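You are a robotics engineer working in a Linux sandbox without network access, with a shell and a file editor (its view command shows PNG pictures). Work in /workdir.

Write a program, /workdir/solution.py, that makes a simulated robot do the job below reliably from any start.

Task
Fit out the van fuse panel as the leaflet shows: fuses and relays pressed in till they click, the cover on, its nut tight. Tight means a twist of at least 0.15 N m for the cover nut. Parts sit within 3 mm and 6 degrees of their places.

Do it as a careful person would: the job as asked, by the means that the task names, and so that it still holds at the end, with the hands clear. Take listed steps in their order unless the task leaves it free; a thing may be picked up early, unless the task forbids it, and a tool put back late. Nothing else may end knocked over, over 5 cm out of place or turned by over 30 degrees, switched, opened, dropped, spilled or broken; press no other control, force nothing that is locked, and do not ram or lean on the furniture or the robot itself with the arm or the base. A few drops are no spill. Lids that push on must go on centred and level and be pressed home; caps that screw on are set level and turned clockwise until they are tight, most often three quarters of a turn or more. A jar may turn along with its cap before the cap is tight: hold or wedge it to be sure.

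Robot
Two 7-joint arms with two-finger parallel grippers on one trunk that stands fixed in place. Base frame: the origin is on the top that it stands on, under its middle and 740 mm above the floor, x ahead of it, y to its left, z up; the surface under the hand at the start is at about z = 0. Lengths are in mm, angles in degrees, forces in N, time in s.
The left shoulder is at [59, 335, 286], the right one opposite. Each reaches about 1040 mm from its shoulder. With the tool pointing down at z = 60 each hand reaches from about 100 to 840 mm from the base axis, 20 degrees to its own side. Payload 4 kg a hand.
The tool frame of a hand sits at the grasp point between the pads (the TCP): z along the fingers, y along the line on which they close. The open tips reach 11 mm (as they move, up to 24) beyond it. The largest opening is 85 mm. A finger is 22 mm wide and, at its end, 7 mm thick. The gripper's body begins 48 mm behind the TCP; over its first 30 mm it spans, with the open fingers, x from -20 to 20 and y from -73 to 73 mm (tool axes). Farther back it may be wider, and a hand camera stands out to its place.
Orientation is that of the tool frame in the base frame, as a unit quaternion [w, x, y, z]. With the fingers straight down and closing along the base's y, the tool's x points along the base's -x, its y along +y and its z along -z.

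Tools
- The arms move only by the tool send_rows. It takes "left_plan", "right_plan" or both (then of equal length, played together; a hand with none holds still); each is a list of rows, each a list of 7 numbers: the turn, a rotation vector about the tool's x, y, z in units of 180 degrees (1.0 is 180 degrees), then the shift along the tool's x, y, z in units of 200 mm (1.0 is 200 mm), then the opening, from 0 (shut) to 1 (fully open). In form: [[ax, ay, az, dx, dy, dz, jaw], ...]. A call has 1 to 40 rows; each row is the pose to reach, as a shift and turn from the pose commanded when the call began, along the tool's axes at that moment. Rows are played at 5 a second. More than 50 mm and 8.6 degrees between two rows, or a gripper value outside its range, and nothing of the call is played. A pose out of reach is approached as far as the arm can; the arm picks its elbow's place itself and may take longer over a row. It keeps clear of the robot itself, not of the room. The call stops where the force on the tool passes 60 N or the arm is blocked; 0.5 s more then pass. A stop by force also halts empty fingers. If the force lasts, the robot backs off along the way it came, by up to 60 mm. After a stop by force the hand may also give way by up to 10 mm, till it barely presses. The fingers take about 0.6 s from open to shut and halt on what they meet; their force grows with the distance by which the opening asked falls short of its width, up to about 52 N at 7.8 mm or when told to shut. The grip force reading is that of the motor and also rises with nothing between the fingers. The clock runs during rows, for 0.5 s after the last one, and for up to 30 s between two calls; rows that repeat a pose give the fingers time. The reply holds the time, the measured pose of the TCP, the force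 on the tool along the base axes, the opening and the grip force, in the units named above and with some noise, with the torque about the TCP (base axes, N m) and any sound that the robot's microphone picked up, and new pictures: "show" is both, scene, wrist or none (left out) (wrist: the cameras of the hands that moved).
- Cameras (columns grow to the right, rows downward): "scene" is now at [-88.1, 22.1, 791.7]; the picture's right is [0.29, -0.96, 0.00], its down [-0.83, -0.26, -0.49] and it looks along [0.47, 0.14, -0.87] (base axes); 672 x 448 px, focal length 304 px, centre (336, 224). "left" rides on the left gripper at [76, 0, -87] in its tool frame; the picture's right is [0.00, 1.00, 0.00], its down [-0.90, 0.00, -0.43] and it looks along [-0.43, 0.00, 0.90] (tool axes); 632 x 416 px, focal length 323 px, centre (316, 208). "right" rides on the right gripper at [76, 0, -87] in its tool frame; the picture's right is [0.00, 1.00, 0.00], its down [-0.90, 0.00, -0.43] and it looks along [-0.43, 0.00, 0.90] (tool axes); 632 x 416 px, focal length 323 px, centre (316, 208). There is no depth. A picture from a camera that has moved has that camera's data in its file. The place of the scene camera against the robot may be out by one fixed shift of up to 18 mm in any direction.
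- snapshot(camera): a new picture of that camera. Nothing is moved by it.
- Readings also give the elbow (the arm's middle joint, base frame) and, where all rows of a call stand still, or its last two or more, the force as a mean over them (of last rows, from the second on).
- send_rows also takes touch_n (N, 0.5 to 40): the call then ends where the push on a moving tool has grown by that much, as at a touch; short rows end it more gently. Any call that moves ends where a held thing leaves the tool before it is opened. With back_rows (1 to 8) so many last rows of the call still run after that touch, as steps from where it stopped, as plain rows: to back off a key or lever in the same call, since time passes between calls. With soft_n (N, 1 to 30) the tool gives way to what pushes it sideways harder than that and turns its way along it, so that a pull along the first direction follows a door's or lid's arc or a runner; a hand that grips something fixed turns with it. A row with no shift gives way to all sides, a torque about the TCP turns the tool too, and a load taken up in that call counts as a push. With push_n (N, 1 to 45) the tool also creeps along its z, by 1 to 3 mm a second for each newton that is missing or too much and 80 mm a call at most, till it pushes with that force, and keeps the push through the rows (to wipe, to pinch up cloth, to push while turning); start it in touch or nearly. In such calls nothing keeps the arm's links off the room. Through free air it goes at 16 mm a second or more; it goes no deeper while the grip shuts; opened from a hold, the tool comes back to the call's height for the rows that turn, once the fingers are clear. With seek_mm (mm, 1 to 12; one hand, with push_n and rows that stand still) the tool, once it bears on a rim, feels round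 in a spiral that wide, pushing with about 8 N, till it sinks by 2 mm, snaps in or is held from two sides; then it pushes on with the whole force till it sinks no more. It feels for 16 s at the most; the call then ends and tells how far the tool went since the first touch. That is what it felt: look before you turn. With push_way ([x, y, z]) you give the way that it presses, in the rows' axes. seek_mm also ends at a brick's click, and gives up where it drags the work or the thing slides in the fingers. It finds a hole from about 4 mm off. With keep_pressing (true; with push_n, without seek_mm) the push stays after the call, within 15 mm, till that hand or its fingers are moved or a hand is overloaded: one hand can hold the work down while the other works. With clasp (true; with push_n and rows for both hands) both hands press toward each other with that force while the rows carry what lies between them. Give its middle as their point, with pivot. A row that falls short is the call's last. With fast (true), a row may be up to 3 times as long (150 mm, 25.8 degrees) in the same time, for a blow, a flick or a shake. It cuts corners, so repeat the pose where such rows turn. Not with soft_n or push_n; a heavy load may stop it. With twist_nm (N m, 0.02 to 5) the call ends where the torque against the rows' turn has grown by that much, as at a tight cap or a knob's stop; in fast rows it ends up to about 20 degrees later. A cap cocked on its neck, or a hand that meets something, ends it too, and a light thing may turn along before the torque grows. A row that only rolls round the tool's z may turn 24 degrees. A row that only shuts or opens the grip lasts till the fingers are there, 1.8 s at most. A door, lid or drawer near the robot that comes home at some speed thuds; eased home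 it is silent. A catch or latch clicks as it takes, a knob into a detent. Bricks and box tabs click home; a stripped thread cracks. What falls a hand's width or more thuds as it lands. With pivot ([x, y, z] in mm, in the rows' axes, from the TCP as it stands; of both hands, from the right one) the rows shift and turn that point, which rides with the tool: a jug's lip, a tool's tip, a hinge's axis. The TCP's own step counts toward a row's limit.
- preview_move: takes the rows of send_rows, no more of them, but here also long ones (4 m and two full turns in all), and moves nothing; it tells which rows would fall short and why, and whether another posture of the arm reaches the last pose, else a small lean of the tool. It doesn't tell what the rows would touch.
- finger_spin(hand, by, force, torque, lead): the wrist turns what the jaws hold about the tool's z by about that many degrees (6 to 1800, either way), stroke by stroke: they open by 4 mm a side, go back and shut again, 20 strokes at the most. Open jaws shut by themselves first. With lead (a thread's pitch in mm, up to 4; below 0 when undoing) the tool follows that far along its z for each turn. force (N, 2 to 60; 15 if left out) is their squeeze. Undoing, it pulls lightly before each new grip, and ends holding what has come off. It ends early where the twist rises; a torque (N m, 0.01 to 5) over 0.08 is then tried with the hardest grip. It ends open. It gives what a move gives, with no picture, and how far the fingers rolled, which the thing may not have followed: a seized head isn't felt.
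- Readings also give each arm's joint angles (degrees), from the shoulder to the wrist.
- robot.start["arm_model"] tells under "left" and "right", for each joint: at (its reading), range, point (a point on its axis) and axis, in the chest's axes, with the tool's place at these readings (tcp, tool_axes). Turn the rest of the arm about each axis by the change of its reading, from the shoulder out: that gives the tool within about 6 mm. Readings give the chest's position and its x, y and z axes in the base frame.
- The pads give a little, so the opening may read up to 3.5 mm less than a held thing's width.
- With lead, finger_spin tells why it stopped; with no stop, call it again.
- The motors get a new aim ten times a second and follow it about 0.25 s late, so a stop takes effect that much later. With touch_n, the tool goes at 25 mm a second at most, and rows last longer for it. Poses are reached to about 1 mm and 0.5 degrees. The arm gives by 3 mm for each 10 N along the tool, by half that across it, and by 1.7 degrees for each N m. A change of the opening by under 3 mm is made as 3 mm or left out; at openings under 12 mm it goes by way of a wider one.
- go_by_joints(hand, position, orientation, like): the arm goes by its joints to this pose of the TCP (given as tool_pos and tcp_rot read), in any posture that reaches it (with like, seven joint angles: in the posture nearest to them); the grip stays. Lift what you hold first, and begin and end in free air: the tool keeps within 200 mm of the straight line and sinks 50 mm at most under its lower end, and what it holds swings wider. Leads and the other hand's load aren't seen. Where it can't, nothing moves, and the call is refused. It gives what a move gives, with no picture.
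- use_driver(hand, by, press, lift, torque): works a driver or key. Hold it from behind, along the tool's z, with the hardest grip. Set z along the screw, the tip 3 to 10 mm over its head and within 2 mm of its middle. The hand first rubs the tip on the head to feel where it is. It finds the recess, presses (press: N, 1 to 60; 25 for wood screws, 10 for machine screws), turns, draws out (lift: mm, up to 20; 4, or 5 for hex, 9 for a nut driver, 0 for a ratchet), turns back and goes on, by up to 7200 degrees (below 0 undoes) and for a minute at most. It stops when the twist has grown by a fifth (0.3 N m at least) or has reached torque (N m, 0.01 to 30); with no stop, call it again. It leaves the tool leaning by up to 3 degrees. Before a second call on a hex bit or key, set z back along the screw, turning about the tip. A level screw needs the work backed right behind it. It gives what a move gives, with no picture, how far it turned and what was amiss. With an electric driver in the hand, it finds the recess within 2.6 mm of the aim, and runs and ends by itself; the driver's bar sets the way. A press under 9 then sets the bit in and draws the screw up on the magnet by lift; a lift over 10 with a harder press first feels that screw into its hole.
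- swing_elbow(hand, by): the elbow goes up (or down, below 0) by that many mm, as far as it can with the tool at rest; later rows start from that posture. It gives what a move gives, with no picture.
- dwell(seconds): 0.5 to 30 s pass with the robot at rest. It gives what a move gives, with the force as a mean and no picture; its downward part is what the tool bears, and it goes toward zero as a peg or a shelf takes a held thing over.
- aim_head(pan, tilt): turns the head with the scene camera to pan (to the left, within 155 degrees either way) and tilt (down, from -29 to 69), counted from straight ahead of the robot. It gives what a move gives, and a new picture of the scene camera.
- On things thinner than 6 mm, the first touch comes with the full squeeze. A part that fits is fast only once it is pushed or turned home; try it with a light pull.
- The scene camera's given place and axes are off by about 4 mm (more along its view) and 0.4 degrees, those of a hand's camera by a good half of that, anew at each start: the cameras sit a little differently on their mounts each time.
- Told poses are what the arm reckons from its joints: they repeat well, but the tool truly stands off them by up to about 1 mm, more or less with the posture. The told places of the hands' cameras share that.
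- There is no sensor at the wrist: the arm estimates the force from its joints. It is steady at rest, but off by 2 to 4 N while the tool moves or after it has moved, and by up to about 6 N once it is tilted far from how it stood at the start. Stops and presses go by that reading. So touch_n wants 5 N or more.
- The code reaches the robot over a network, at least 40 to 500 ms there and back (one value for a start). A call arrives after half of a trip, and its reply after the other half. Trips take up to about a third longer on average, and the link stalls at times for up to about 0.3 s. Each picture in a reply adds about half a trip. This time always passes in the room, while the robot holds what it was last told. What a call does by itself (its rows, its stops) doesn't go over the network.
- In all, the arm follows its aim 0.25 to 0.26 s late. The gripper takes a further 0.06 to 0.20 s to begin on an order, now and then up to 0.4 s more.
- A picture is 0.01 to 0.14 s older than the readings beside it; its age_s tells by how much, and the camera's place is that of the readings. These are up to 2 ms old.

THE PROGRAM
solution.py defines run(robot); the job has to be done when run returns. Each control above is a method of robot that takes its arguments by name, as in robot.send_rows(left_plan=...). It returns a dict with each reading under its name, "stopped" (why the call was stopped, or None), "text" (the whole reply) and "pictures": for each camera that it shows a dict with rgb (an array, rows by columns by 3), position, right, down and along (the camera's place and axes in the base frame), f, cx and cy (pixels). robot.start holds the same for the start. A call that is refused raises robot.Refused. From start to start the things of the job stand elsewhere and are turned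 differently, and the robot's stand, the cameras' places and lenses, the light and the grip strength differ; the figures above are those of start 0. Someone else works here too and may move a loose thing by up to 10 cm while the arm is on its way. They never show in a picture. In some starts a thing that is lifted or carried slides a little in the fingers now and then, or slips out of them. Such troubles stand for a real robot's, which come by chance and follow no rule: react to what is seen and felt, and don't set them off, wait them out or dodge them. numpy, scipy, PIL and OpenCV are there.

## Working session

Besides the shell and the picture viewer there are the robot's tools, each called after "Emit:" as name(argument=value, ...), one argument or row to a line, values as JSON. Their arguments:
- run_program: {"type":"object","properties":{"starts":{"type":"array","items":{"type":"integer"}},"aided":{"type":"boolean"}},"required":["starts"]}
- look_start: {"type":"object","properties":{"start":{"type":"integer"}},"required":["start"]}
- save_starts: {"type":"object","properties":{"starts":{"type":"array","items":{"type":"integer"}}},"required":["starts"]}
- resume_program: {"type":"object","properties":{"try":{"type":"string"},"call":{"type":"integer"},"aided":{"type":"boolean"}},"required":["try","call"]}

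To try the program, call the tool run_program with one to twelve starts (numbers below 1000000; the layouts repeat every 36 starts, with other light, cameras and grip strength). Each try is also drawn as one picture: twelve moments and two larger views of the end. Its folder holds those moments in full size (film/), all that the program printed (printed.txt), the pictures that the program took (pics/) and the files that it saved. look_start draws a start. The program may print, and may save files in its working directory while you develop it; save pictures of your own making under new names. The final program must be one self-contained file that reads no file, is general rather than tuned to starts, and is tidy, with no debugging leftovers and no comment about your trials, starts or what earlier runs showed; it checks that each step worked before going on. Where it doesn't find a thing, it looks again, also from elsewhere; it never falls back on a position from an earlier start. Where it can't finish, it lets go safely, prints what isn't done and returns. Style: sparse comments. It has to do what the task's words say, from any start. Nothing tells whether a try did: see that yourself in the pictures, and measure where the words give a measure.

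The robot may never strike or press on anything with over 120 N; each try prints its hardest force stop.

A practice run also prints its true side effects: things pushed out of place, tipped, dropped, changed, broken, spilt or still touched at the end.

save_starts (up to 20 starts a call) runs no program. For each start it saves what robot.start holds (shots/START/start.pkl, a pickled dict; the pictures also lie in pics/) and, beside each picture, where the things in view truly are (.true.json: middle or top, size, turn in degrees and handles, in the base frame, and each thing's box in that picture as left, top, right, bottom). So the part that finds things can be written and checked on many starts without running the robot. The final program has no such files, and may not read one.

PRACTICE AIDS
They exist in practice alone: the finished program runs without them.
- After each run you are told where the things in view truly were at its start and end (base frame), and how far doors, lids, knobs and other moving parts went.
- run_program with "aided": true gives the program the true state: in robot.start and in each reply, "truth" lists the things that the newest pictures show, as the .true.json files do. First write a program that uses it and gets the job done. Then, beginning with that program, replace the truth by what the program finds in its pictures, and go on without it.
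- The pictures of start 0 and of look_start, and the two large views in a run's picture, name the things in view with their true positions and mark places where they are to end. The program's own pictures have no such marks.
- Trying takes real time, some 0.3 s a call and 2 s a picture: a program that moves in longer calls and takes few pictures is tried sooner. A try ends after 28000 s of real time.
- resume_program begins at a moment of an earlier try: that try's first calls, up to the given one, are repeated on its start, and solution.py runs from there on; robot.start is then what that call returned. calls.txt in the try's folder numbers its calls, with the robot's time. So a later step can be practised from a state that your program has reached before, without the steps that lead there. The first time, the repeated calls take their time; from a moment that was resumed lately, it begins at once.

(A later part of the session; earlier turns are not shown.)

```bash
cd /workdir/dev/src && wc -l * && cat 10_base* 20_see*
```

```text
  166 10_base.py
  340 20_see.py
  151 30_models.py
  187 40_room.py
  119 50_drive.py
  290 60_scene.py
  206 70_reach.py
  435 80_job.py
 1894 total
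import collections
import contextlib
import functools
import itertools
import re

import cv2
import numpy as np
from scipy import ndimage
from scipy.spatial.distance import cdist
from scipy.spatial.transform import Rotation

X, Y, Z = np.eye(3)
HANDS = ("left", "right")


def turn(axis, degrees):
    return Rotation.from_rotvec(unit(axis) * np.radians(degrees)).as_matrix()


def unit(v):
    v = np.asarray(v, float)
    return v / np.maximum(np.linalg.norm(v, axis=-1, keepdims=True), 1e-12)


def norm(v):
    return np.linalg.norm(v, axis=-1)


class Pose:
    """A rigid frame. `a * b` chains two frames, `a(points)` maps points out of a."""

    def __init__(self, p=(0, 0, 0), R=np.eye(3)):
        self.p, self.R = np.array(p, float), np.array(R, float)

    def __mul__(self, other):
        return Pose(self(other.p), self.R @ other.R)

    def __call__(self, points):
        return np.asarray(points, float) @ self.R.T + self.p

    @property
    def inv(self):
        return Pose(-self.R.T @ self.p, self.R.T)

    @property
    def rotvec(self):
        return Rotation.from_matrix(self.R).as_rotvec()

    def shifted(self, by):
        return Pose(self.p + by, self.R)

    def back(self, by):
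        return self.shifted(-by * self.R[:, 2])

    def nudged(self, step):
        """Shift by step[:3] and turn by step[3:] about the frame's own origin, in outer axes."""
        return Pose(self.p + step[:3], Rotation.from_rotvec(step[3:]).as_matrix() @ self.R)

    def apart(self, other):
        return norm(self.p - other.p), np.degrees(norm((self.inv * other).rotvec))


def frame(p, z, y):
    z = unit(z)
    x = unit(np.cross(y, z))
    return Pose(p, np.column_stack([x, np.cross(z, x), z]))


def flat(x, y, yaw, z=0.0):
    return Pose((x, y, z), turn(Z, yaw))


def yaw_of(v):
    return np.degrees(np.arctan2(v[1], v[0]))


def grid(*axes):
    return np.stack(np.meshgrid(*axes, indexing="ij"), -1).reshape(-1, len(axes))


class Chain:
    """Kinematics of one arm, for many postures at once."""

    def __init__(self, start, hand):
        model = start["arm_model"][hand]
        chest = Pose(start["chest position"], np.transpose(start["chest axes"]))
        self.limits = np.array(model["range"], float)
        self.points, self.axes = chest(model["point"]), unit(np.array(model["axis"]) @ chest.R.T)
        tool = chest * Pose(model["tcp"], Rotation.from_matrix(np.transpose(model["tool_axes"])).as_matrix())
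        R, t = self.links(-np.array([model["at"]]))
        self.home = Pose(t[0, 6], R[0, 6]) * tool
        self.points = np.einsum("kij,kj->ki", R[0], self.points) + t[0]
        self.axes = np.einsum("kij,kj->ki", R[0], self.axes)

    def links(self, Q):
        K = np.cross(np.eye(3), self.axes[:, None])
        a = np.radians(Q)[..., None, None]
        R = np.eye(3) + np.sin(a) * K + (1 - np.cos(a)) * (K @ K)
        t = self.points - np.einsum("nkij,kj->nki", R, self.points)
        for k in range(1, 7):
            t[:, k] = np.einsum("nij,nj->ni", R[:, k - 1], t[:, k]) + t[:, k - 1]
            R[:, k] = R[:, k - 1] @ R[:, k]
        return R, t

    def tools(self, Q):
        R, t = self.links(Q)
        return R[:, 6] @ self.home.p + t[:, 6], R[:, 6] @ self.home.R

    def tool(self, q):
        p, R = self.tools(np.array([q], float))
        return Pose(p[0], R[0])

    def settle(self, Q, p, rot, steps=5):
        """The nearest postures that put the tool at p, rot, and which of them get there within the limits."""
        Q = np.array(Q, float)
        for step in range(steps + 1):
            R, t = self.links(Q)
            tcp = R[:, 6] @ self.home.p + t[:, 6]
            off = rot @ (R[:, 6] @ self.home.R).transpose(0, 2, 1)
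            error = np.hstack([p - tcp, 200 * Rotation.from_matrix(off).as_rotvec()])
            if step == steps:
                break
            axes = np.einsum("nkij,kj->nki", R, self.axes)
            arms = tcp[:, None] - np.einsum("nkij,kj->nki", R, self.points) - t
            J = np.concatenate([np.cross(axes, arms), 200 * axes], 2)
            move = np.degrees(J @ np.linalg.solve(J.transpose(0, 2, 1) @ J + 20 * np.eye(6), error[..., None]))[..., 0]
            Q += move * np.minimum(1, 25 / np.maximum(np.abs(move).max(1, keepdims=True), 1e-9))
        return Q, (norm(error) < 0.5) & (self.slack(Q) > 0)

    def slack(self, Q):
        return np.minimum(Q - self.limits[:, 0], self.limits[:, 1] - Q).min(-1) - 3

    def postures(self, poses, swivels=np.arange(-88, 89, 22)):
        """Joint angles that reach the poses, and the index of the pose that each one reaches."""
        p, rot = np.array([a.p for a in poses]), np.array([a.R for a in poses])
        shoulder, elbow, wrist = self.points[[1, 3, 5]]
        upper, fore = elbow[2] - shoulder[2], wrist[2] - elbow[2]
        reach = p - (self.home.p[2] - wrist[2]) * rot[:, :, 2] - shoulder
        near = np.flatnonzero((norm(reach) > 235) & (norm(reach) < upper + fore - 8))
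        if not len(near):
            return np.zeros((0, 7)), near
        index, swivel, flip, twist = grid(near, swivels, (1, -1), (1, -1)).T
        way, span = unit(reach[index]), norm(reach[index])[:, None]
        side = unit(np.cross(Z, way))
        swivel = np.radians(swivel)[:, None]
        out = np.cos(swivel) * np.cross(way, side) + np.sin(swivel) * side
        along = (upper ** 2 - fore ** 2 + span ** 2) / (2 * span)
        up = unit(along * way + np.sqrt(upper ** 2 - along ** 2) * out)
        on = unit(span * way - upper * up)
        hinge = unit(np.cross(up, on))
        first = np.stack([np.cross(hinge, up), hinge, up], -1)
        second = np.stack([np.cross(hinge, on), hinge, on], -1)
        last = second.transpose(0, 2, 1) @ rot[index] @ self.home.R.T

        def euler(M, sign):
            return [np.arctan2(sign * M[:, 1, 2], sign * M[:, 0, 2]), sign * np.arccos(np.clip(M[:, 2, 2], -1, 1)),
                    np.arctan2(sign * M[:, 2, 1], -sign * M[:, 2, 0])]

        Q = np.degrees(np.column_stack(euler(first, flip) + [np.arccos((up * on).sum(1))] + euler(last, twist)))
        Q *= np.sign(self.axes.sum(1))
        keep = self.slack(Q) > -4
        if not keep.any():
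            return Q[keep], index[keep]
        Q, good = self.settle(Q[keep], p[index[keep]], rot[index[keep]], 3)
        return Q[good], index[keep][good]


class Box:
    def __init__(self, low, high):
        low, high = np.array(low, float), np.array(high, float)
        self.middle, self.half = (low + high) / 2, np.abs(high - low) / 2

    def corners(self, grow=0.0):
        return self.middle + (self.half + grow) * grid((-1, 1), (-1, 1), (-1, 1))

    def skin(self, step):
        points = grid(*[np.linspace(-1, 1, int(np.ceil(2 * h / step)) + 1) for h in self.half])
        return self.middle + self.half * points[np.abs(points).max(1) == 1]

    def edges(self):
        for k, s, t in itertools.product(range(3), (-1, 1), (-1, 1)):
            a, b, c = np.roll(np.eye(3), -k, 0)
            middle = self.middle + self.half * (s * b + t * c)
            yield middle - self.half * a, middle + self.half * a, s * b, t * c

    def spots(self, paint, step, normals=(X, Y, Z, -X, -Y, -Z)):
        """Patches of the faces: middle, normal, area and paint."""
        for normal in normals:
            counts = np.where(normal, 1, np.maximum(1, np.round(2 * self.half / step))).astype(int)
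            area = np.prod(np.where(normal, 1, 2 * self.half / counts))
            for cell in grid(*[(2 * np.arange(n) + 1) / n - 1 for n in counts]):
                yield self.middle + self.half * (cell + normal), normal, area, paint

    def blocks(self, eye, points, grow=0.0):
        """Whether the box cuts the lines from the eye to the points."""
        enter, leave = 0.0, 1.0
        for k in range(3):
            way = points[..., k] - eye[..., k]
            way = np.where(np.abs(way) < 1e-9, 1e-9, way)
            middle, half = (self.middle[k] - eye[..., k]) / way, (self.half[k] + grow) / np.abs(way)
            enter, leave = np.maximum(enter, middle - half), np.minimum(leave, middle + half)
        return enter < leave


def rectangle(x0, x1, y0, y1, z):
    ring = np.array([(x0, y0, z), (x1, y0, z), (x1, y1, z), (x0, y1, z)], float)
    return [(a, b, Z, Z) for a, b in zip(ring, np.roll(ring, -1, 0))]


def circle(radius, z, sides=24):
    angles = np.linspace(0, 2 * np.pi, sides + 1)
    ring = np.column_stack([radius * np.cos(angles), radius * np.sin(angles), np.full(sides + 1, z)])
    return [(a, b, Z, unit((a + b) * (1, 1, 0))) for a, b in zip(ring, ring[1:])]


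class Outline:
    """Points along a thing's edges, each with the two faces that meet there, and the boxes that hide them."""

    def __init__(self, edges, solids, step):
        self.solids = solids
        rows = []
        for a, b, one, other in edges:
            count = max(1, int(norm(b - a) / step))
            for s in (np.arange(count) + 0.5) / count:
                rows.append((a + s * (b - a), unit(b - a), one, other))
        self.points, self.along, self.one, self.other = np.array(rows, float).transpose(1, 0, 2)

    def visible(self, eye):
        """Which points the eye sees, and which of all lie on the silhouette."""
        sight = unit(eye - self.points)
        one, other = (sight * self.one).sum(1), (sight * self.other).sum(1)
        rim = np.minimum(one, other) < 0.02
        seen = (np.maximum(one, other) > 0.02) & (rim | (np.minimum(one, other) > 0.2))
        for solid in self.solids:
            seen &= ~solid.blocks(eye, self.points + 0.3 * sight, -0.05)
        return seen, rim


class Coat:
    """Patches of a thing's surface with their paints, and the box that may hide them."""

    def __init__(self, spots, core, blur):
        points, normals, areas, paints = zip(*spots)
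        self.points, self.normals, self.areas = np.array(points), np.array(normals), np.array(areas)
        self.paints = {paint: np.flatnonzero(np.array(paints) == paint) for paint in sorted(set(paints))}
        self.own = np.array([not paint.startswith("not ") for paint in paints])
        self.core, self.blur = core, blur


# Colours are taken relative to the table's. Hue range and least saturation of the strong ones:
TABLE_TINT = np.array([0.83, 1, 0.82], np.float32)
HUES = {"red": (-14, 13, 0.33), "orange": (13, 32, 0.48), "yellow": (33, 60, 0.53), "green": (102, 150, 0.33),
        "blue": (198, 240, 0.33), "tan": (20, 48, 0.25)}


def ramp(value, zero, width):
    return np.clip((value - zero) / width, -1, 1)


def band(value, low, high, width):
    return np.minimum(ramp(value, low, width), ramp(value, high, -width))


class Lens:
    """What is learnt of a camera: the corrections to its told pose, and how the table looks in it."""

    def __init__(self):
        self.shift, self.fix, self.table = np.zeros(3), Pose(), 80 * TABLE_TINT


class View:
    """One picture. `screens` and `fingers` are posed boxes, `balls` spheres, that show the robot itself."""

    def __init__(self, picture, lens):
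        self.rgb = np.asarray(picture["rgb"], np.float32)
        axes = np.column_stack([picture["right"], picture["down"], picture["along"]])
        self.told = Pose(picture["position"], Rotation.from_matrix(axes).as_matrix())
        self.lens, self.screens, self.fingers, self.balls = lens, [], [], np.zeros((0, 4))
        self.f, self.centre = picture["f"], np.array([picture["cx"], picture["cy"]]) - 0.5
        self.size = np.array(self.rgb.shape[1::-1])
        self.tone = cv2.GaussianBlur(np.sqrt(self.rgb + 8), (0, 0), 0.7)
        smooth = cv2.blur(self.rgb, (5, 5)) + 2
        red, blue = np.log(smooth[..., 0] / smooth[..., 1]), np.log(smooth[..., 2] / smooth[..., 1])
        plain = (red > -0.4) & (red < -0.08) & (blue > -0.38) & (blue < -0.04) & (smooth[..., 1] > 35)
        plain = ndimage.minimum_filter(plain, 9)
        if plain.mean() > 0.02:
            lens.table = np.median(self.rgb[plain], 0)
        self.colour = cv2.GaussianBlur(self.rgb, (0, 0), 0.6) / lens.table * TABLE_TINT + 0.02
        self.mask()

    @property
    def pose(self):
        return self.told.shifted(self.lens.shift) * self.lens.fix

    def pixels(self, local):
        return self.centre + self.f * local[..., :2] / np.maximum(local[..., 2:], 1)

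    def project(self, points):
        return self.pixels(self.pose.inv(points))

    def scale(self, points):
        """Pixels per mm."""
        return self.f / norm(points - self.pose.p)

    def inside(self, uv, border=3):
        return ((uv > border) & (uv < self.size - 1 - border)).all(-1)

    def on_plane(self, uv, z):
        uv = (np.asarray(uv, float) - self.centre) / self.f
        way = np.concatenate([uv, np.ones_like(uv[..., :1])], -1) @ self.pose.R.T
        return self.pose.p + way * (z - self.pose.p[2]) / np.minimum(way[..., 2:], -1e-3)

    def mask(self, screens=(), fingers=True):
        """From now on, leave out the pixels that show the robot or these screens."""
        screens = self.screens + self.fingers * fingers + list(screens)
        hulls = [pose(box.corners())[:, None] + grow * BALL for pose, boxes, grow in screens for box in boxes]
        hulls += [ball[:3] + ball[3] * BALL for ball in self.balls]
        self.open, self.maps, camera = np.ones(self.rgb.shape[:2], np.uint8), {}, self.pose.inv
        for hull in hulls:
            local = camera(np.maximum(hull.reshape(-1, 3), (-np.inf, -np.inf, 0)))
            if local[:, 2].max() > 20:
                local[:, 2] = np.maximum(local[:, 2], 20)
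                cv2.fillConvexPoly(self.open, cv2.convexHull(np.round(self.pixels(local)).astype(np.int32)), 0)

    def sees(self, points):
        local = self.pose.inv(points)
        uv = self.pixels(local)
        return (local[..., 2] > 30) & self.inside(uv) & (sample(self.open, uv) > 0)

    def clarity(self, model, pose):
        """Pixels per mm on a thing, less for what is hidden of it."""
        return self.scale(pose.p) * self.sees(pose(model.coat.points[model.coat.own])).mean() ** 2

    def paint(self, name, blur=0.0):
        """For each pixel, from -1 to 1, whether it has that paint; 0 where nothing can be told."""
        blur = 0 if blur < 0.6 else round(2 * np.log2(blur)) / 2 + 1
        if (name, blur) not in self.maps:
            self.maps[name, blur] = cv2.GaussianBlur(self.paint(name), (0, 0), 2 ** (blur - 1)) if blur \
                else (self.likeness(name) * self.open).astype(np.float32)
        return self.maps[name, blur]

    def likeness(self, name):
        if name.startswith("not "):
            return -np.maximum(self.likeness(name[4:]), 0)
        hue, saturation, bright = cv2.split(cv2.cvtColor(self.colour, cv2.COLOR_RGB2HSV))
        if name in HUES:
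            low, high, least = HUES[name]
            least *= 0.8 if self.told.p[2] > 600 else 1  # from afar, small things blur into the table
            hued = band((hue + 60) % 360 - 60, low, high, 3)
            return np.minimum.reduce([hued, ramp(saturation, least, 0.07), ramp(bright, 0.25, 0.1)])
        red, blue = np.log(self.colour[..., 0] / self.colour[..., 1]), np.log(self.colour[..., 2] / self.colour[..., 1])
        grey = np.minimum(band(red, -0.09, 0.15, 0.04), band(blue, -0.25, 0.25, 0.06))
        if name == "grey":
            return np.minimum(grey, np.clip(bright - 0.3, 0.15, 1))
        if name == "paper":
            return np.minimum.reduce([band(red, -0.08, 0.2, 0.04), band(blue, -0.45, 0.1, 0.06), np.clip(bright - 0.2, 0, 1)])
        if name == "light":
            return np.minimum(grey, ramp(bright, 0.95, 0.2))
        if name == "dark":
            return np.minimum(ramp(red, -0.1, 0.04), ramp(bright, 0.95, -0.15))
        table = np.minimum.reduce([band(red, -0.32, -0.1, 0.04), band(blue, -0.36, -0.06, 0.04), ramp(bright, 0.4, 0.1)])
        if name == "table":
            return table
        # Clear plastic looks paler and bluer than the table round it.
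        haze = cv2.GaussianBlur(blue + 0.5 * np.log(bright), (0, 0), 1)
        size = tuple(self.size // 8)
        weight = cv2.resize(((table > 0) & (self.open > 0)).astype(np.float32), size, interpolation=cv2.INTER_AREA) > 0.99
        level, small = 0.0, cv2.resize(haze, size, interpolation=cv2.INTER_AREA)
        keep = weight
        for _ in range(3):
            level = cv2.GaussianBlur(small * keep, (0, 0), 7) / (cv2.GaussianBlur(np.float32(keep), (0, 0), 7) + 1e-9)
            keep = weight & (small < level + 0.04)
        hazy = ramp(haze - cv2.resize(level, tuple(self.size)), 0.055, 0.04)
        if name == "bare":
            return np.minimum(table, -hazy)
        return np.minimum.reduce([hazy, band(red, -0.32, -0.02, 0.03), ramp(blue, 0.2, -0.05)])

    def agreement(self, coat, colour, p, R):
        """For each pose, how many pixels speak for the coat there less those against it, and how many it covers."""
        camera = self.pose
        p, R = (p - camera.p) @ camera.R, camera.R.T @ R
        eye = -np.einsum("nji,nj->ni", R, p)[:, None]
        local = coat.points @ R.transpose(0, 2, 1) + p[:, None]
        facing = np.maximum(((eye - coat.points) * coat.normals).sum(2), 0)
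        weight = coat.areas * facing * self.f ** 2 / norm(local) ** 3 * (local[..., 2] > 30)
        if coat.core is not None:
            weight *= ~coat.core.blocks(eye, coat.points, -0.2)
        uv = self.pixels(local)
        blur = coat.blur * self.f / np.median(norm(p))
        votes = sum((weight[:, index] * sample(self.paint(colour if paint == "own" else paint, blur), uv[:, index])).sum(1)
                    for paint, index in coat.paints.items())
        return votes, (weight * sample(self.open, uv)) @ coat.own

    def creases(self):
        """How near each pixel is to an edge; eight maps, one below the other, for the ways in which it may run."""
        gx, gy = (cv2.Sobel(self.tone, cv2.CV_32F, k, 1 - k) / 8 for k in (1, 0))
        steepest, maps = np.sqrt((gx ** 2 + gy ** 2).sum(2)), []
        for angle in np.arange(8) * np.pi / 8:
            across = np.array([-np.sin(angle), np.cos(angle)], np.float32)
            slope = norm(gx * across[0] + gy * across[1])
            beside = [cv2.warpAffine(slope, np.c_[np.eye(2), s * across], tuple(self.size)) for s in (-1, 1)]
            crest = (slope >= np.maximum(*beside)) * (slope > 0.85 * steepest) * np.clip((slope - 0.06) / 0.2, 0, 1)
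            crest = crest.astype(np.float32)
            maps.append(np.maximum.reduce([cv2.dilate(crest, np.ones((k, k))) * (1.2 - 0.2 * k) for k in (1, 3, 5)]))
        return np.vstack(maps)

    def trace(self, outline, pose, shifts):
        """For each shift of the pose, the share of the outline near edges; those that the shifts move count most."""
        seen = outline.visible(pose.inv(self.pose.p))[0]
        points = pose(outline.points[seen])
        along = unit(self.project(points + outline.along[seen] @ pose.R.T) - self.project(points))
        way = np.round(np.arctan2(along[:, 1], along[:, 0]) * 8 / np.pi) % 8
        uv = self.project(points + shifts[:, None])
        weight = (uv * along[:, ::-1] * (1, -1)).sum(2).std(0) + 0.1
        shown = self.inside(uv) * sample(self.open, uv)
        weight *= shown.any(0)
        return np.where(shown, sample(self.creases, uv + np.outer(way, (0, self.size[1]))), 0.2) @ weight / max(weight.sum(), 1)

    def match(self, outline, local, reach):
        """Seek the outline's edges in the picture, across themselves; `local` is its pose in the camera's frame."""
        seen, rim = outline.visible(local.inv.p)
        uv = self.pixels(local(outline.points))
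        index = np.flatnonzero(seen & self.inside(uv, reach + 2) & (sample(self.open, uv) > 0))
        uv = uv[index]
        along = unit(self.pixels(local(outline.points[index] + 0.1 * outline.along[index])) - uv)
        across = along[:, ::-1] * (1, -1)
        steps = np.arange(-reach - 1, reach + 1.01, 0.5)
        lines = uv[:, None] + steps[:, None] * across[:, None]
        profile = sum(sample(self.tone, lines + s * along[:, None]) for s in (-1, 0, 1)) / 3
        slope = norm(profile[:, 2:] - profile[:, :-2])
        before, here, after = slope[:, :-2], slope[:, 1:-1], slope[:, 2:]
        merit = np.sqrt(here) * (here >= before) * (here >= after) * np.exp(-0.7 * (steps[2:-2] / reach) ** 2)
        best = np.arange(len(index)), merit.argmax(1)
        a, b, c = before[best], here[best], after[best]
        offset = steps[2:-2][best[1]] + 0.25 * np.clip((c - a) / np.maximum(2 * b - a - c, 1e-6), -1, 1)
        weight = np.clip((b - 0.08) / 0.4, 0, 1) * (merit[best] > 0) * np.where(rim[index], 1, 0.6)
        return index, across, (uv * across).sum(1) + offset, weight


BALL = 1.06 * unit(np.delete(grid(*[(-1, 0, 1)] * 3), 13, 0))


def sample(image, uv):
    spots = np.clip(uv.reshape(-1, 2), -9, 9999).astype(np.float32)
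    count = len(spots)
    spots = np.vstack([spots, np.zeros((512 - count % 512, 2), np.float32)]).reshape(-1, 512, 2)
    values = cv2.remap(image, spots, None, cv2.INTER_LINEAR)
    return values.reshape(-1, *image.shape[2:])[:count].reshape(uv.shape[:-1] + image.shape[2:])


def align(sights, place, spread, reaches=(6, 4, 3, 2, 2)):
    """Move outlines onto the edges in pictures.

    sights: (outline, view) pairs. place(x) gives their poses in the cameras' frames; x starts at zero and is
    expected within `spread`. Returns x and the share of the edge points that were found in place.
    """
    spread = np.asarray(spread, float)
    x, share = np.zeros(len(spread)), 0.0
    for reach in reaches:
        found = [view.match(outline, local, reach) for (outline, view), local in zip(sights, place(x))]
        weight = np.concatenate([m[3] for m in found])
        if len(weight) < 8:
            return x, 0.0

        def misfit(x):
            return np.concatenate([(view.pixels(local(outline.points[m[0]])) * m[1]).sum(1) - m[2]
                                   for (outline, view), local, m in zip(sights, place(x), found)])

        error = misfit(x)
        J = np.column_stack([(misfit(x + d) - error) * 1e3 for d in np.diag(spread) / 1e3])
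        step = np.zeros(len(x))
        for scale in reach * np.array([0.6, 0.4, 0.3, 0.25]):
            w = weight / (1 + ((error + J @ step) / scale) ** 2) ** 2
            step = -np.linalg.solve((J.T * w) @ J + np.eye(len(x)), (J.T * w) @ error + x / spread)
        x = x + step * spread
        share = np.mean(np.minimum(2 * weight, 1) * (np.abs(error + J @ step) < 1))
    return x, share


def freedoms(shifts, turns, mm, degrees):
    """The ways in which a pose may vary, each with its usual size."""
    return np.array([np.r_[mm * np.array(v), 0, 0, 0] for v in shifts]
                    + [np.r_[0, 0, 0, np.radians(degrees) * np.array(v)] for v in turns])


def climb(views, coat, colour, pose, ways, rounds=7):
    """The pose nearby where the coat agrees best with the pictures, its votes, and the area that it covers."""
    rng = np.random.default_rng(0)
    for k in range(rounds):
        steps = rng.normal(size=(14 * len(ways), len(ways))) @ ways * 0.65 ** k
        steps[0] = 0
        p, R = pose.p + steps[:, :3], Rotation.from_rotvec(steps[:, 3:]).as_matrix() @ pose.R
        votes, area = np.sum([view.agreement(coat, colour, p, R) for view in views], 0)
        best = votes.argmax()
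        pose = Pose(p[best], R[best])
    return pose, votes[best], area[best]


def snap(views, outline, pose, ways, reaches=(4, 3, 2, 2)):
    """The pose nearby where the outline lies on the pictures' edges, and the share of it that does."""
    cameras = [view.pose.inv for view in views]
    x, share = align([(outline, view) for view in views], lambda x: [c * pose.nudged(x @ ways) for c in cameras],
                     np.ones(len(ways)), reaches)
    return pose.nudged(x @ ways), share
```

```bash
cd /workdir/dev/src && cat 30_models* 40_room*
```

```text
class Model:
    """A kind of thing: the boxes that it fills, its look, and the ways in which it can rest (which axis is up)."""

    def __init__(self, boxes, coat, outline=None, rests=(Z,), turns=range(0, 180, 10)):
        self.boxes, self.body, self.coat, self.outline = boxes, boxes[0], coat, outline
        self.corners = np.vstack([box.corners() for box in boxes])
        low, high = self.corners.min(0), self.corners.max(0)
        half = (high - low) / 2
        count = int(np.ceil(half[0] / half[1]))
        self.balls = np.array([(*((low + high) / 2 + x * X), norm(half / (count, 1, 1)))
                               for x in half[0] * (np.arange(1, 2 * count) / count - 1)])
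        self.rests = [[turn(Z, yaw) @ frame((0, 0, 0), up, np.roll(up, -1)).R.T for yaw in turns] for up in rests]


def plug_model(thick, wide, tall, bevel, pin_rows, pin_span, pin_length, pin_paint, marks=()):
    """A fuse or relay, from its body's middle: z runs from the pins to the head, x across the pins' flat side."""
    half = np.array([thick, wide, tall]) / 2
    body = Box(-half, half)
    pins = [Box((x - 0.4, s * pin_span[0], -half[2] - pin_length), (x + 0.4, s * pin_span[1], -half[2]))
            for x in pin_rows for s in (-1, 1)]
    spots = list(body.spots("own", 5.5)) + [spot for pin in pins for spot in pin.spots(pin_paint, 4, (X, -X))]
    rounded = Box(bevel - half, half - bevel)
    edges = list(rounded.edges()) + [e for pin in pins for e in pin.edges() if norm(e[1] - e[0]) > 2 and e[0][2] < -half[2]]
    edges += [edge for x in marks for edge in rectangle(x - 0.8, x + 0.8, -10, 10, half[2] + 0.1)]
    reach = pin_rows[-1] + 0.4, pin_span[1], -half[2]
    boxes = [body, Box((-reach[0], -reach[1], reach[2] - pin_length), reach)]
    return Model(boxes, Coat(spots, body, 1.6), Outline(edges, [rounded] + pins, 1.5), (X, Y, -Z, Z), range(0, 360, 15))


# The panel's frame: on the table under the stud, x away from the terminals, y away from the label.
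BOARD_TOP, LEDGE, POCKET_FLOOR, BLOCK_TOP, STUD_TOP = 12.0, 26.0, 30.0, 34.0, 78.0
FUSE_SLOTS, RELAY_SLOTS = (-72, -48, -24, 24, 48, 72), (-112, 112)


def panel_model():
    board, skirt = Box((-190, -70, 0), (170, 60, BOARD_TOP)), Box((-141.8, -29.7, BOARD_TOP), (141.8, 29.7, LEDGE))
    block = Box((-136.4, -24.5, LEDGE), (136.4, 24.5, BLOCK_TOP))
    stud, terminals = Box((-3, -3, BLOCK_TOP), (3, 3, STUD_TOP)), Box((-178, -25, BOARD_TOP), (-142, 25, 32))
    edges = rectangle(-136.4, 136.4, -24.5, 24.5, BLOCK_TOP) + list(skirt.edges())
    edges += rectangle(-189.8, 169.8, -69.8, 59.8, BOARD_TOP - 0.6) + rectangle(-135.2, 135.2, -62.2, -33.9, BOARD_TOP)
    for x in FUSE_SLOTS:
        edges += rectangle(x - 5.1, x + 5.1, -15, 15, BLOCK_TOP)
    for x in RELAY_SLOTS:
        edges += rectangle(x - 14.65, x + 14.65, -14.65, 14.65, BLOCK_TOP)
        for slit in (x - 8, x + 8):
            edges += rectangle(slit - 1.3, slit + 1.3, -11.2, 11.2, POCKET_FLOOR)
    rims = [Box((-136.4, s * 15, LEDGE), (136.4, s * 24.5, BLOCK_TOP)) for s in (-1, 1)]
    solids = [Box((-136.4, -24.5, LEDGE), (136.4, 24.5, POCKET_FLOOR)), skirt, stud, terminals] + rims
    faces = [("dark", -136, 136, -24, 24, BLOCK_TOP), ("light", -135, 135, -62, -34, BOARD_TOP),
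             ("tan", -142, 142, 30, 60, BOARD_TOP), ("tan", 142, 170, -70, 60, BOARD_TOP),
             ("tan", -190, -142, -70, -25, BOARD_TOP), ("tan", -190, -142, 25, 60, BOARD_TOP)]
    spots = [spot for paint, x0, x1, y0, y1, z in faces for spot in Box((x0, y0, 0), (x1, y1, z)).spots(paint, 20, (Z,))]
    coat = Coat(spots, Box((-138, -26, 0), (138, 26, BLOCK_TOP)), 5)
    return Model([board, skirt, block, stud, terminals], coat, Outline(edges, solids, 3), turns=range(0, 360, 10))


def slab_model(length, width, height, paint, edges=None):
    box = Box((-length / 2, -width / 2, 0), (length / 2, width / 2, height))
    verge = [Box((-length / 2, s * (width / 2 + 3), 0), (length / 2, s * (width / 2 + 18), 0)) for s in (-1, 1)]
    verge += [Box((s * (length / 2 + 3), -width / 2, 0), (s * (length / 2 + 18), width / 2, 0)) for s in (-1, 1)]
    spots = list(box.spots(paint, 17, (X, Y, Z, -X, -Y))) + [s for v in verge for s in v.spots("not " + paint, 24, (Z,))]
    return Model([box], Coat(spots, box, 5), Outline(edges or list(box.edges()), [box], 4))


def nut_model():
    spots, edges = [], []
    for s in (-1, 1):
        edges += [(a, b, s * Z, side) for a, b, _, side in circle(11.75, 6.6 * s)]
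        edges += [(a, b, s * Z, s * Z) for a, b, _, _ in circle(3.3, 7 * s, 10)]
        spots += [(a, s * Z, 25, "own") for a, *_ in circle(10, 7 * s, 12) + circle(5.6, 7 * s, 6)]
        spots += [(a, unit(a * (1, 1, 0)), 34, "own") for a, *_ in circle(12.2, 3.5 * s, 16)]
        spots += [(7 * s * Z, s * Z, 60, "not yellow")]
    slices = [Box((-a, -b, -7), (a, b, 7)) for a, b in ((12.2, 3), (10.6, 7), (7, 10.6), (3, 12.2))]
    model = Model(slices, Coat(spots, None, 1.4), Outline(edges, [], 1.5), (Z, X), range(0, 180, 20))
    model.body = Box((-12.2, -12.2, -7), (12.2, 12.2, 7))
    return model


def leaflet_model():
    """A sheet that leans back on a prop; x runs along its foot, and it faces -y."""
    half, foot, ridge, top = 210, 96, 38, 265
    up = np.array([0, foot + ridge, top])
    normal = unit(np.cross(X, up))

    def patches(xs, shares, area, paint):
        return [(x * X - foot * Y + share * up, normal, area, paint) for x, share in grid(xs, shares)]

    xs, shares = np.linspace(-190, 190, 10), np.linspace(0.06, 0.94, 7)
    spots = patches(xs, shares, 1800, "paper") + patches((-228, 228), shares, 3000, "not paper")
    spots += patches(xs, [1.06], 3000, "not paper") + [((x, -foot - 16, 0), Z, 3000, "not paper") for x in xs]
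    steps = [Box((-half, -foot + (foot + ridge) * h, top * h), (half, foot - (foot - ridge) * h, top * (h + 0.1)))
             for h in np.arange(10) / 10]
    return Model(steps, Coat(spots, None, 10), turns=range(0, 360, 10))


PANEL, NUT, LEAFLET = panel_model(), nut_model(), leaflet_model()
FUSE = plug_model(8.9, 29.1, 21.3, 0.45, (0,), (4.45, 12.5), 12.7, "grey")
RELAY = plug_model(28, 28, 25, 0.2, (-8, 8), (3.9, 10.3), 11, "yellow", (-8, 8))
COVER = slab_model(280, 56, 36, "clear",
                   rectangle(-140, 140, -28, 28, 36) + [(a, b, Z, Z) for a, b, _, _ in circle(3.6, 36, 16)] * 3)
FUSE_HOLDER, RELAY_HOLDER = slab_model(250, 50, 16, "light"), slab_model(110, 50, 16, "light")
SPARE_FUSE, LABEL = Box((-5, -15, 16), (5, 15, 38)), Box((-135, -62, BOARD_TOP - 1), (135, -34, BOARD_TOP))
FUSE_HOLDER.boxes.append(SPARE_FUSE)

# The hand, in its tool frame.
DOWN = np.diag([-1.0, 1, -1])
MOUNT = Pose((75.65, 0, -86.9), np.column_stack([Y, turn(Y, -25.45) @ -X, turn(Y, -25.45) @ Z]))
FULL_OPEN = 85.2
GIVE = 0.3  # mm per N along the tool


def tip_reach(opening):
    return -32.6 + np.sqrt(57.15 ** 2 - (opening / 2 - 5.8) ** 2)


def hand_boxes(opening):
    half, tip = opening / 2, tip_reach(opening)
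    boxes = []
    for s in (-1, 1):
        boxes += [Box((-11, s * half, tip - 37.5), (11, s * (half + 7.5), tip)),
                  Box((-11, s * half, tip - 37.5), (11, s * (half + 13.5), tip - 5.5)),
                  Box((-19.5, s * half, tip - 54), (19.5, s * (half + 19), tip - 37)),
                  Box((-14, s * half, tip - 56), (14, s * (half + 33), tip - 41)),
                  Box((-19.5, s * half / 3, tip - 72), (19.5, s * min(half + 45, 75), tip - 54))]
    return boxes + [Box((-20, -64 - half / 4, -92), (20, 64 + half / 4, -48)), Box((-57, -19, -132), (-30, 19, -80)),
                    Box((-39, -39, -150), (39, 39, -86))]


WRIST_BALLS = np.array([(0, 0, -110, 44), (0, 0, -150, 43), (0, 0, -195, 42), (0, 0, -240, 42), (-42, 0, -105, 33),
                        (80, 0, -97, 23), (52, 0, -113, 14), (52, -30, -157, 22), (52, 0, -157, 22), (52, 30, -157, 22)], float)


def hand_balls(opening):
    half, tip = opening / 2, tip_reach(opening)
    balls = [(0, 0, -72, 38)]
    for s in (-1, 1):
        balls += [(0, s * (half + 5), tip - 8, 13), (0, s * (half + 7), tip - 26, 15), (0, s * (half + 16), tip - 49, 22),
                  (0, s * (44 + half / 4), -68, 26)]
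    return np.vstack([WRIST_BALLS, balls])


@functools.cache
def hand_skin(opening):
    return np.vstack([box.skin(5 if box.middle[2] > -20 else 9) for box in hand_boxes(opening)])


# Joint, share of the way to the next joint, and radius of the balls that fill an arm.
ARM_BALLS = [(0, 0.2, 50), (0, 0.6, 52), (1, 0, 64), (1, 0.3, 54), (1, 0.6, 48), (2, 0, 48), (2, 0.35, 48),
             (2, 0.7, 54), (3, 0, 63), (3, 0.3, 52), (3, 0.55, 44), (3, 0.8, 42), (4, 0, 42), (4, 0.5, 46), (5, 0, 52)]


class Failed(Exception):
    """A step didn't work out; it may be tried again."""


class Stuck(Exception):
    """The job can't go on."""


class Thing:
    """`sharp` is the pixels per mm of the picture that its pose comes from, `fit` how well it matched there.

    It is `sure` if the latest picture showed it well, and `studied` if it was measured from several sides.
    """

    def __init__(self, name, model, pose, sharp=0.0, fit=0.0):
        self.name, self.model, self.pose, self.sharp, self.fit = name, model, pose, sharp, fit
        self.sure = self.studied = self.fitted = False

    def blocks(self):
        return [(self.pose * Pose(box.middle), box.half, 0) for box in self.model.boxes]

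    def screen(self, grow):
        return self.pose, self.model.boxes, grow


def rod(a, b, radius):
    a, b = np.array(a, float), np.array(b, float)
    return frame((a + b) / 2, b - a, Y), np.array([0, 0, norm(b - a) / 2]), radius


TRUNK = [rod((0, 0, 0), (0, 0, 35), 48), rod((-3, 0, 100), (-160, 0, 755), 24), rod((-150, 0, 790), (-105, 0, 795), 70),
         (Pose((-33, 0, 88)), np.array([105, 28, 13]), 1)]


def hand_blocks(pose, opening):
    return [(pose * Pose(box.middle), box.half, 0) for box in hand_boxes(opening)] \
        + [(pose * Pose(ball[:3]), np.zeros(3), ball[3]) for ball in WRIST_BALLS]


class Room:
    """Rounded boxes that the arms must keep off, and the table."""

    def __init__(self, blocks):
        self.p, self.R = np.array([b[0].p for b in blocks]), np.array([b[0].R for b in blocks])
        self.half, self.round = np.array([b[1] for b in blocks], float), np.array([b[2] for b in blocks], float)
        self.extent = np.einsum("bij,bj->bi", np.abs(self.R), self.half) + self.round[:, None]

    def gap(self, points, horizon=100):
        """Distance from each point to the nearest box, up to the horizon."""
        spots = points.reshape(-1, 3)
        gap = np.full(len(spots), float(horizon))
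        x, y, z = np.ascontiguousarray(spots.T)
        for p, R, half, radius, extent in zip(self.p, self.R, self.half, self.round, self.extent + horizon):
            near = np.flatnonzero((z < p[2] + extent[2]) & (np.abs(x - p[0]) < extent[0]) & (np.abs(y - p[1]) < extent[1]))
            if len(near):
                out = np.abs((spots[near] - p) @ R) - half
                gap[near] = np.minimum(gap[near], norm(np.maximum(out, 0)) + np.minimum(out.max(1), 0) - radius)
        return gap.reshape(points.shape[:-1])


def ball_gap(a, b):
    """Least distance between two sets of balls (x, y, z, radius), for each set along the leading axes."""
    square = (a[..., :3] ** 2).sum(-1)[..., None] + (b[..., :3] ** 2).sum(-1)[..., None, :] \
        - 2 * a[..., :3] @ np.swapaxes(b[..., :3], -1, -2)
    return (np.sqrt(np.maximum(square, 0)) - a[..., None, 3] - b[..., None, :, 3]).min((-1, -2))


class Arm:
    """`aim` is the pose commanded, `trail` the postures so far; `grip` is the `held` thing's pose in the tool's frame."""

    def __init__(self, start, name):
        self.name, self.chain, self.lens = name, Chain(start, name), Lens()
        points = self.chain.points
        self.ball_links = [k for k, _, _ in ARM_BALLS]
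        self.ball_homes = np.array([(*(points[k] + s * (points[k + 1] - points[k])), r) for k, s, r in ARM_BALLS])
        self.foot = rod(points[0] * (1, 1, 0), points[0], 53)
        self.held, self.grip, self.trail = None, None, []
        self.read(start)
        self.aim, self.jaw = self.pose, min(self.width, FULL_OPEN)

    def read(self, reply):
        w, *v = reply[self.name + "_tcp_rot"]
        self.pose = Pose(reply[self.name + "_tool_pos"], Rotation.from_quat([*v, w]).as_matrix())
        self.q, self.width = np.array(reply[self.name + "_joint angles"], float), reply[self.name + "_width"]
        self.force = np.array(reply[self.name + "_wrist_force"], float)
        if self.held:
            self.held.pose = self.pose * self.grip

    def balls(self, Q, opening=None, load=None):
        """The arm's balls, from the shoulder out, then the hand's and those of what it carries."""
        R, t = self.chain.links(np.atleast_2d(Q))
        hand = hand_balls(self.width if opening is None else opening)
        if load is not None:
            hand = np.vstack([hand, load])
        homes = np.vstack([self.ball_homes[:, :3], self.chain.home(hand[:, :3])])
        links = self.ball_links + [6] * len(hand)
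        centres = np.einsum("nkij,kj->nki", R[:, links], homes) + t[:, links]
        radii = np.broadcast_to(np.r_[self.ball_homes[:, 3], hand[:, 3]][:, None], (*centres.shape[:2], 1))
        return np.concatenate([centres, radii], 2)

    def blocks(self):
        return hand_blocks(self.pose, self.width)

    def holds(self):
        width = span(self.held.model, self.grip)
        return max(self.jaw + 1.5, width - 5) < self.width < width + 3

    def load(self):
        return None if self.held is None else placed(self.held.model.balls, self.grip)


def span(model, grip):
    return np.ptp(grip(model.corners)[:, 1])


def placed(balls, pose):
    return np.column_stack([pose(balls[:, :3]), balls[:, 3]])


ARM_END = len(ARM_BALLS)
WRIST_END = ARM_END + len(WRIST_BALLS)


def posture_gap(arm, Q, room, other, opening=None, load=None, fingers=True):
    """Clearance of postures from the room, the table, the other arm's balls and the arm's own lower links."""
    balls = arm.balls(Q, opening, load)
    if not fingers:
        balls = balls[:, :WRIST_END]
    moving = balls[:, 3:]
    gap = (np.minimum(room.gap(moving[..., :3]), moving[..., 2]) - moving[..., 3]).min(1)
    gap = np.minimum(gap, ball_gap(balls[:, ARM_END - 1:], balls[:, :6]))
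    return np.minimum(gap, ball_gap(balls[:, 2:], other)) if other is not None else gap


def find_path(arm, goal, gap, margin, rng, tries=300):
    """Joint waypoints to the goal along which gap(Q) keeps the margin, or what it has at the ends."""
    chain, start, trail = arm.chain, arm.q, arm.trail[-8:]
    ends = np.array([start, goal])
    end_gaps = gap(ends)

    def free(a, b):
        Q = np.linspace(a, b, int(np.abs(a - b)[:4].sum() / 2 + np.abs(a - b)[4:].sum() / 6) + 2)
        eased = end_gaps - 1 + 0.5 * np.abs(Q[:, None] - ends).max(2)
        return Q, gap(Q) >= np.minimum(margin, eased.min(1))

    def grow(tree, parents, target):
        nearest = int(norm((np.array(tree) - target) * (1, 1, 1, 1, 0.5, 0.5, 0.2)).argmin())
        Q, good = free(tree[nearest], target)
        count = len(Q) if good.all() else int(good.argmin()) - 2
        if count < 3 and not good.all():
            return None
        tree.append(Q[count - 1])
        parents.append(nearest)
        return good.all()

    def branch(tree, parents):
        index, nodes = len(tree) - 1, []
        while index is not None:
            nodes.append(tree[index])
            index = parents[index]
        return nodes

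    if free(start, goal)[1].all():
        return [start, goal]
    sides, path = [([start], [None]), ([goal], [None])], None
    for k in range(tries):
        one, other = sides[k % 2], sides[1 - k % 2]
        target = start + rng.random() * (goal - start) + rng.normal(size=7) * (12 + 70 * k / tries)
        target = np.clip(target, chain.limits[:, 0] + 5, chain.limits[:, 1] - 5)
        if trail and k > 20 and one is sides[0]:
            target = trail.pop()
        if grow(*one, target) is not None and grow(*other, one[0][-1]):
            path = branch(*sides[0])[::-1] + branch(*sides[1])[1:]
            break
    for _ in range(40 if path else 0):
        (i, s), (j, t) = [divmod(v, 1) for v in np.sort(rng.random(2)) * (len(path) - 1)]
        i, j = int(i), int(j)
        a, b = path[i] + s * (path[i + 1] - path[i]), path[j] + t * (path[j + 1] - path[j])
        if j > i and free(a, b)[1].all():
            path = path[:i + 1] + [a, b] + path[j + 1:]
    kept = [0]
    while path and kept[-1] < len(path) - 1:
        i = kept[-1]
        kept.append(next((j for j in range(len(path) - 1, i + 1, -1) if free(path[i], path[j])[1].all()), i + 1))
    return path and [path[i] for i in kept]
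```

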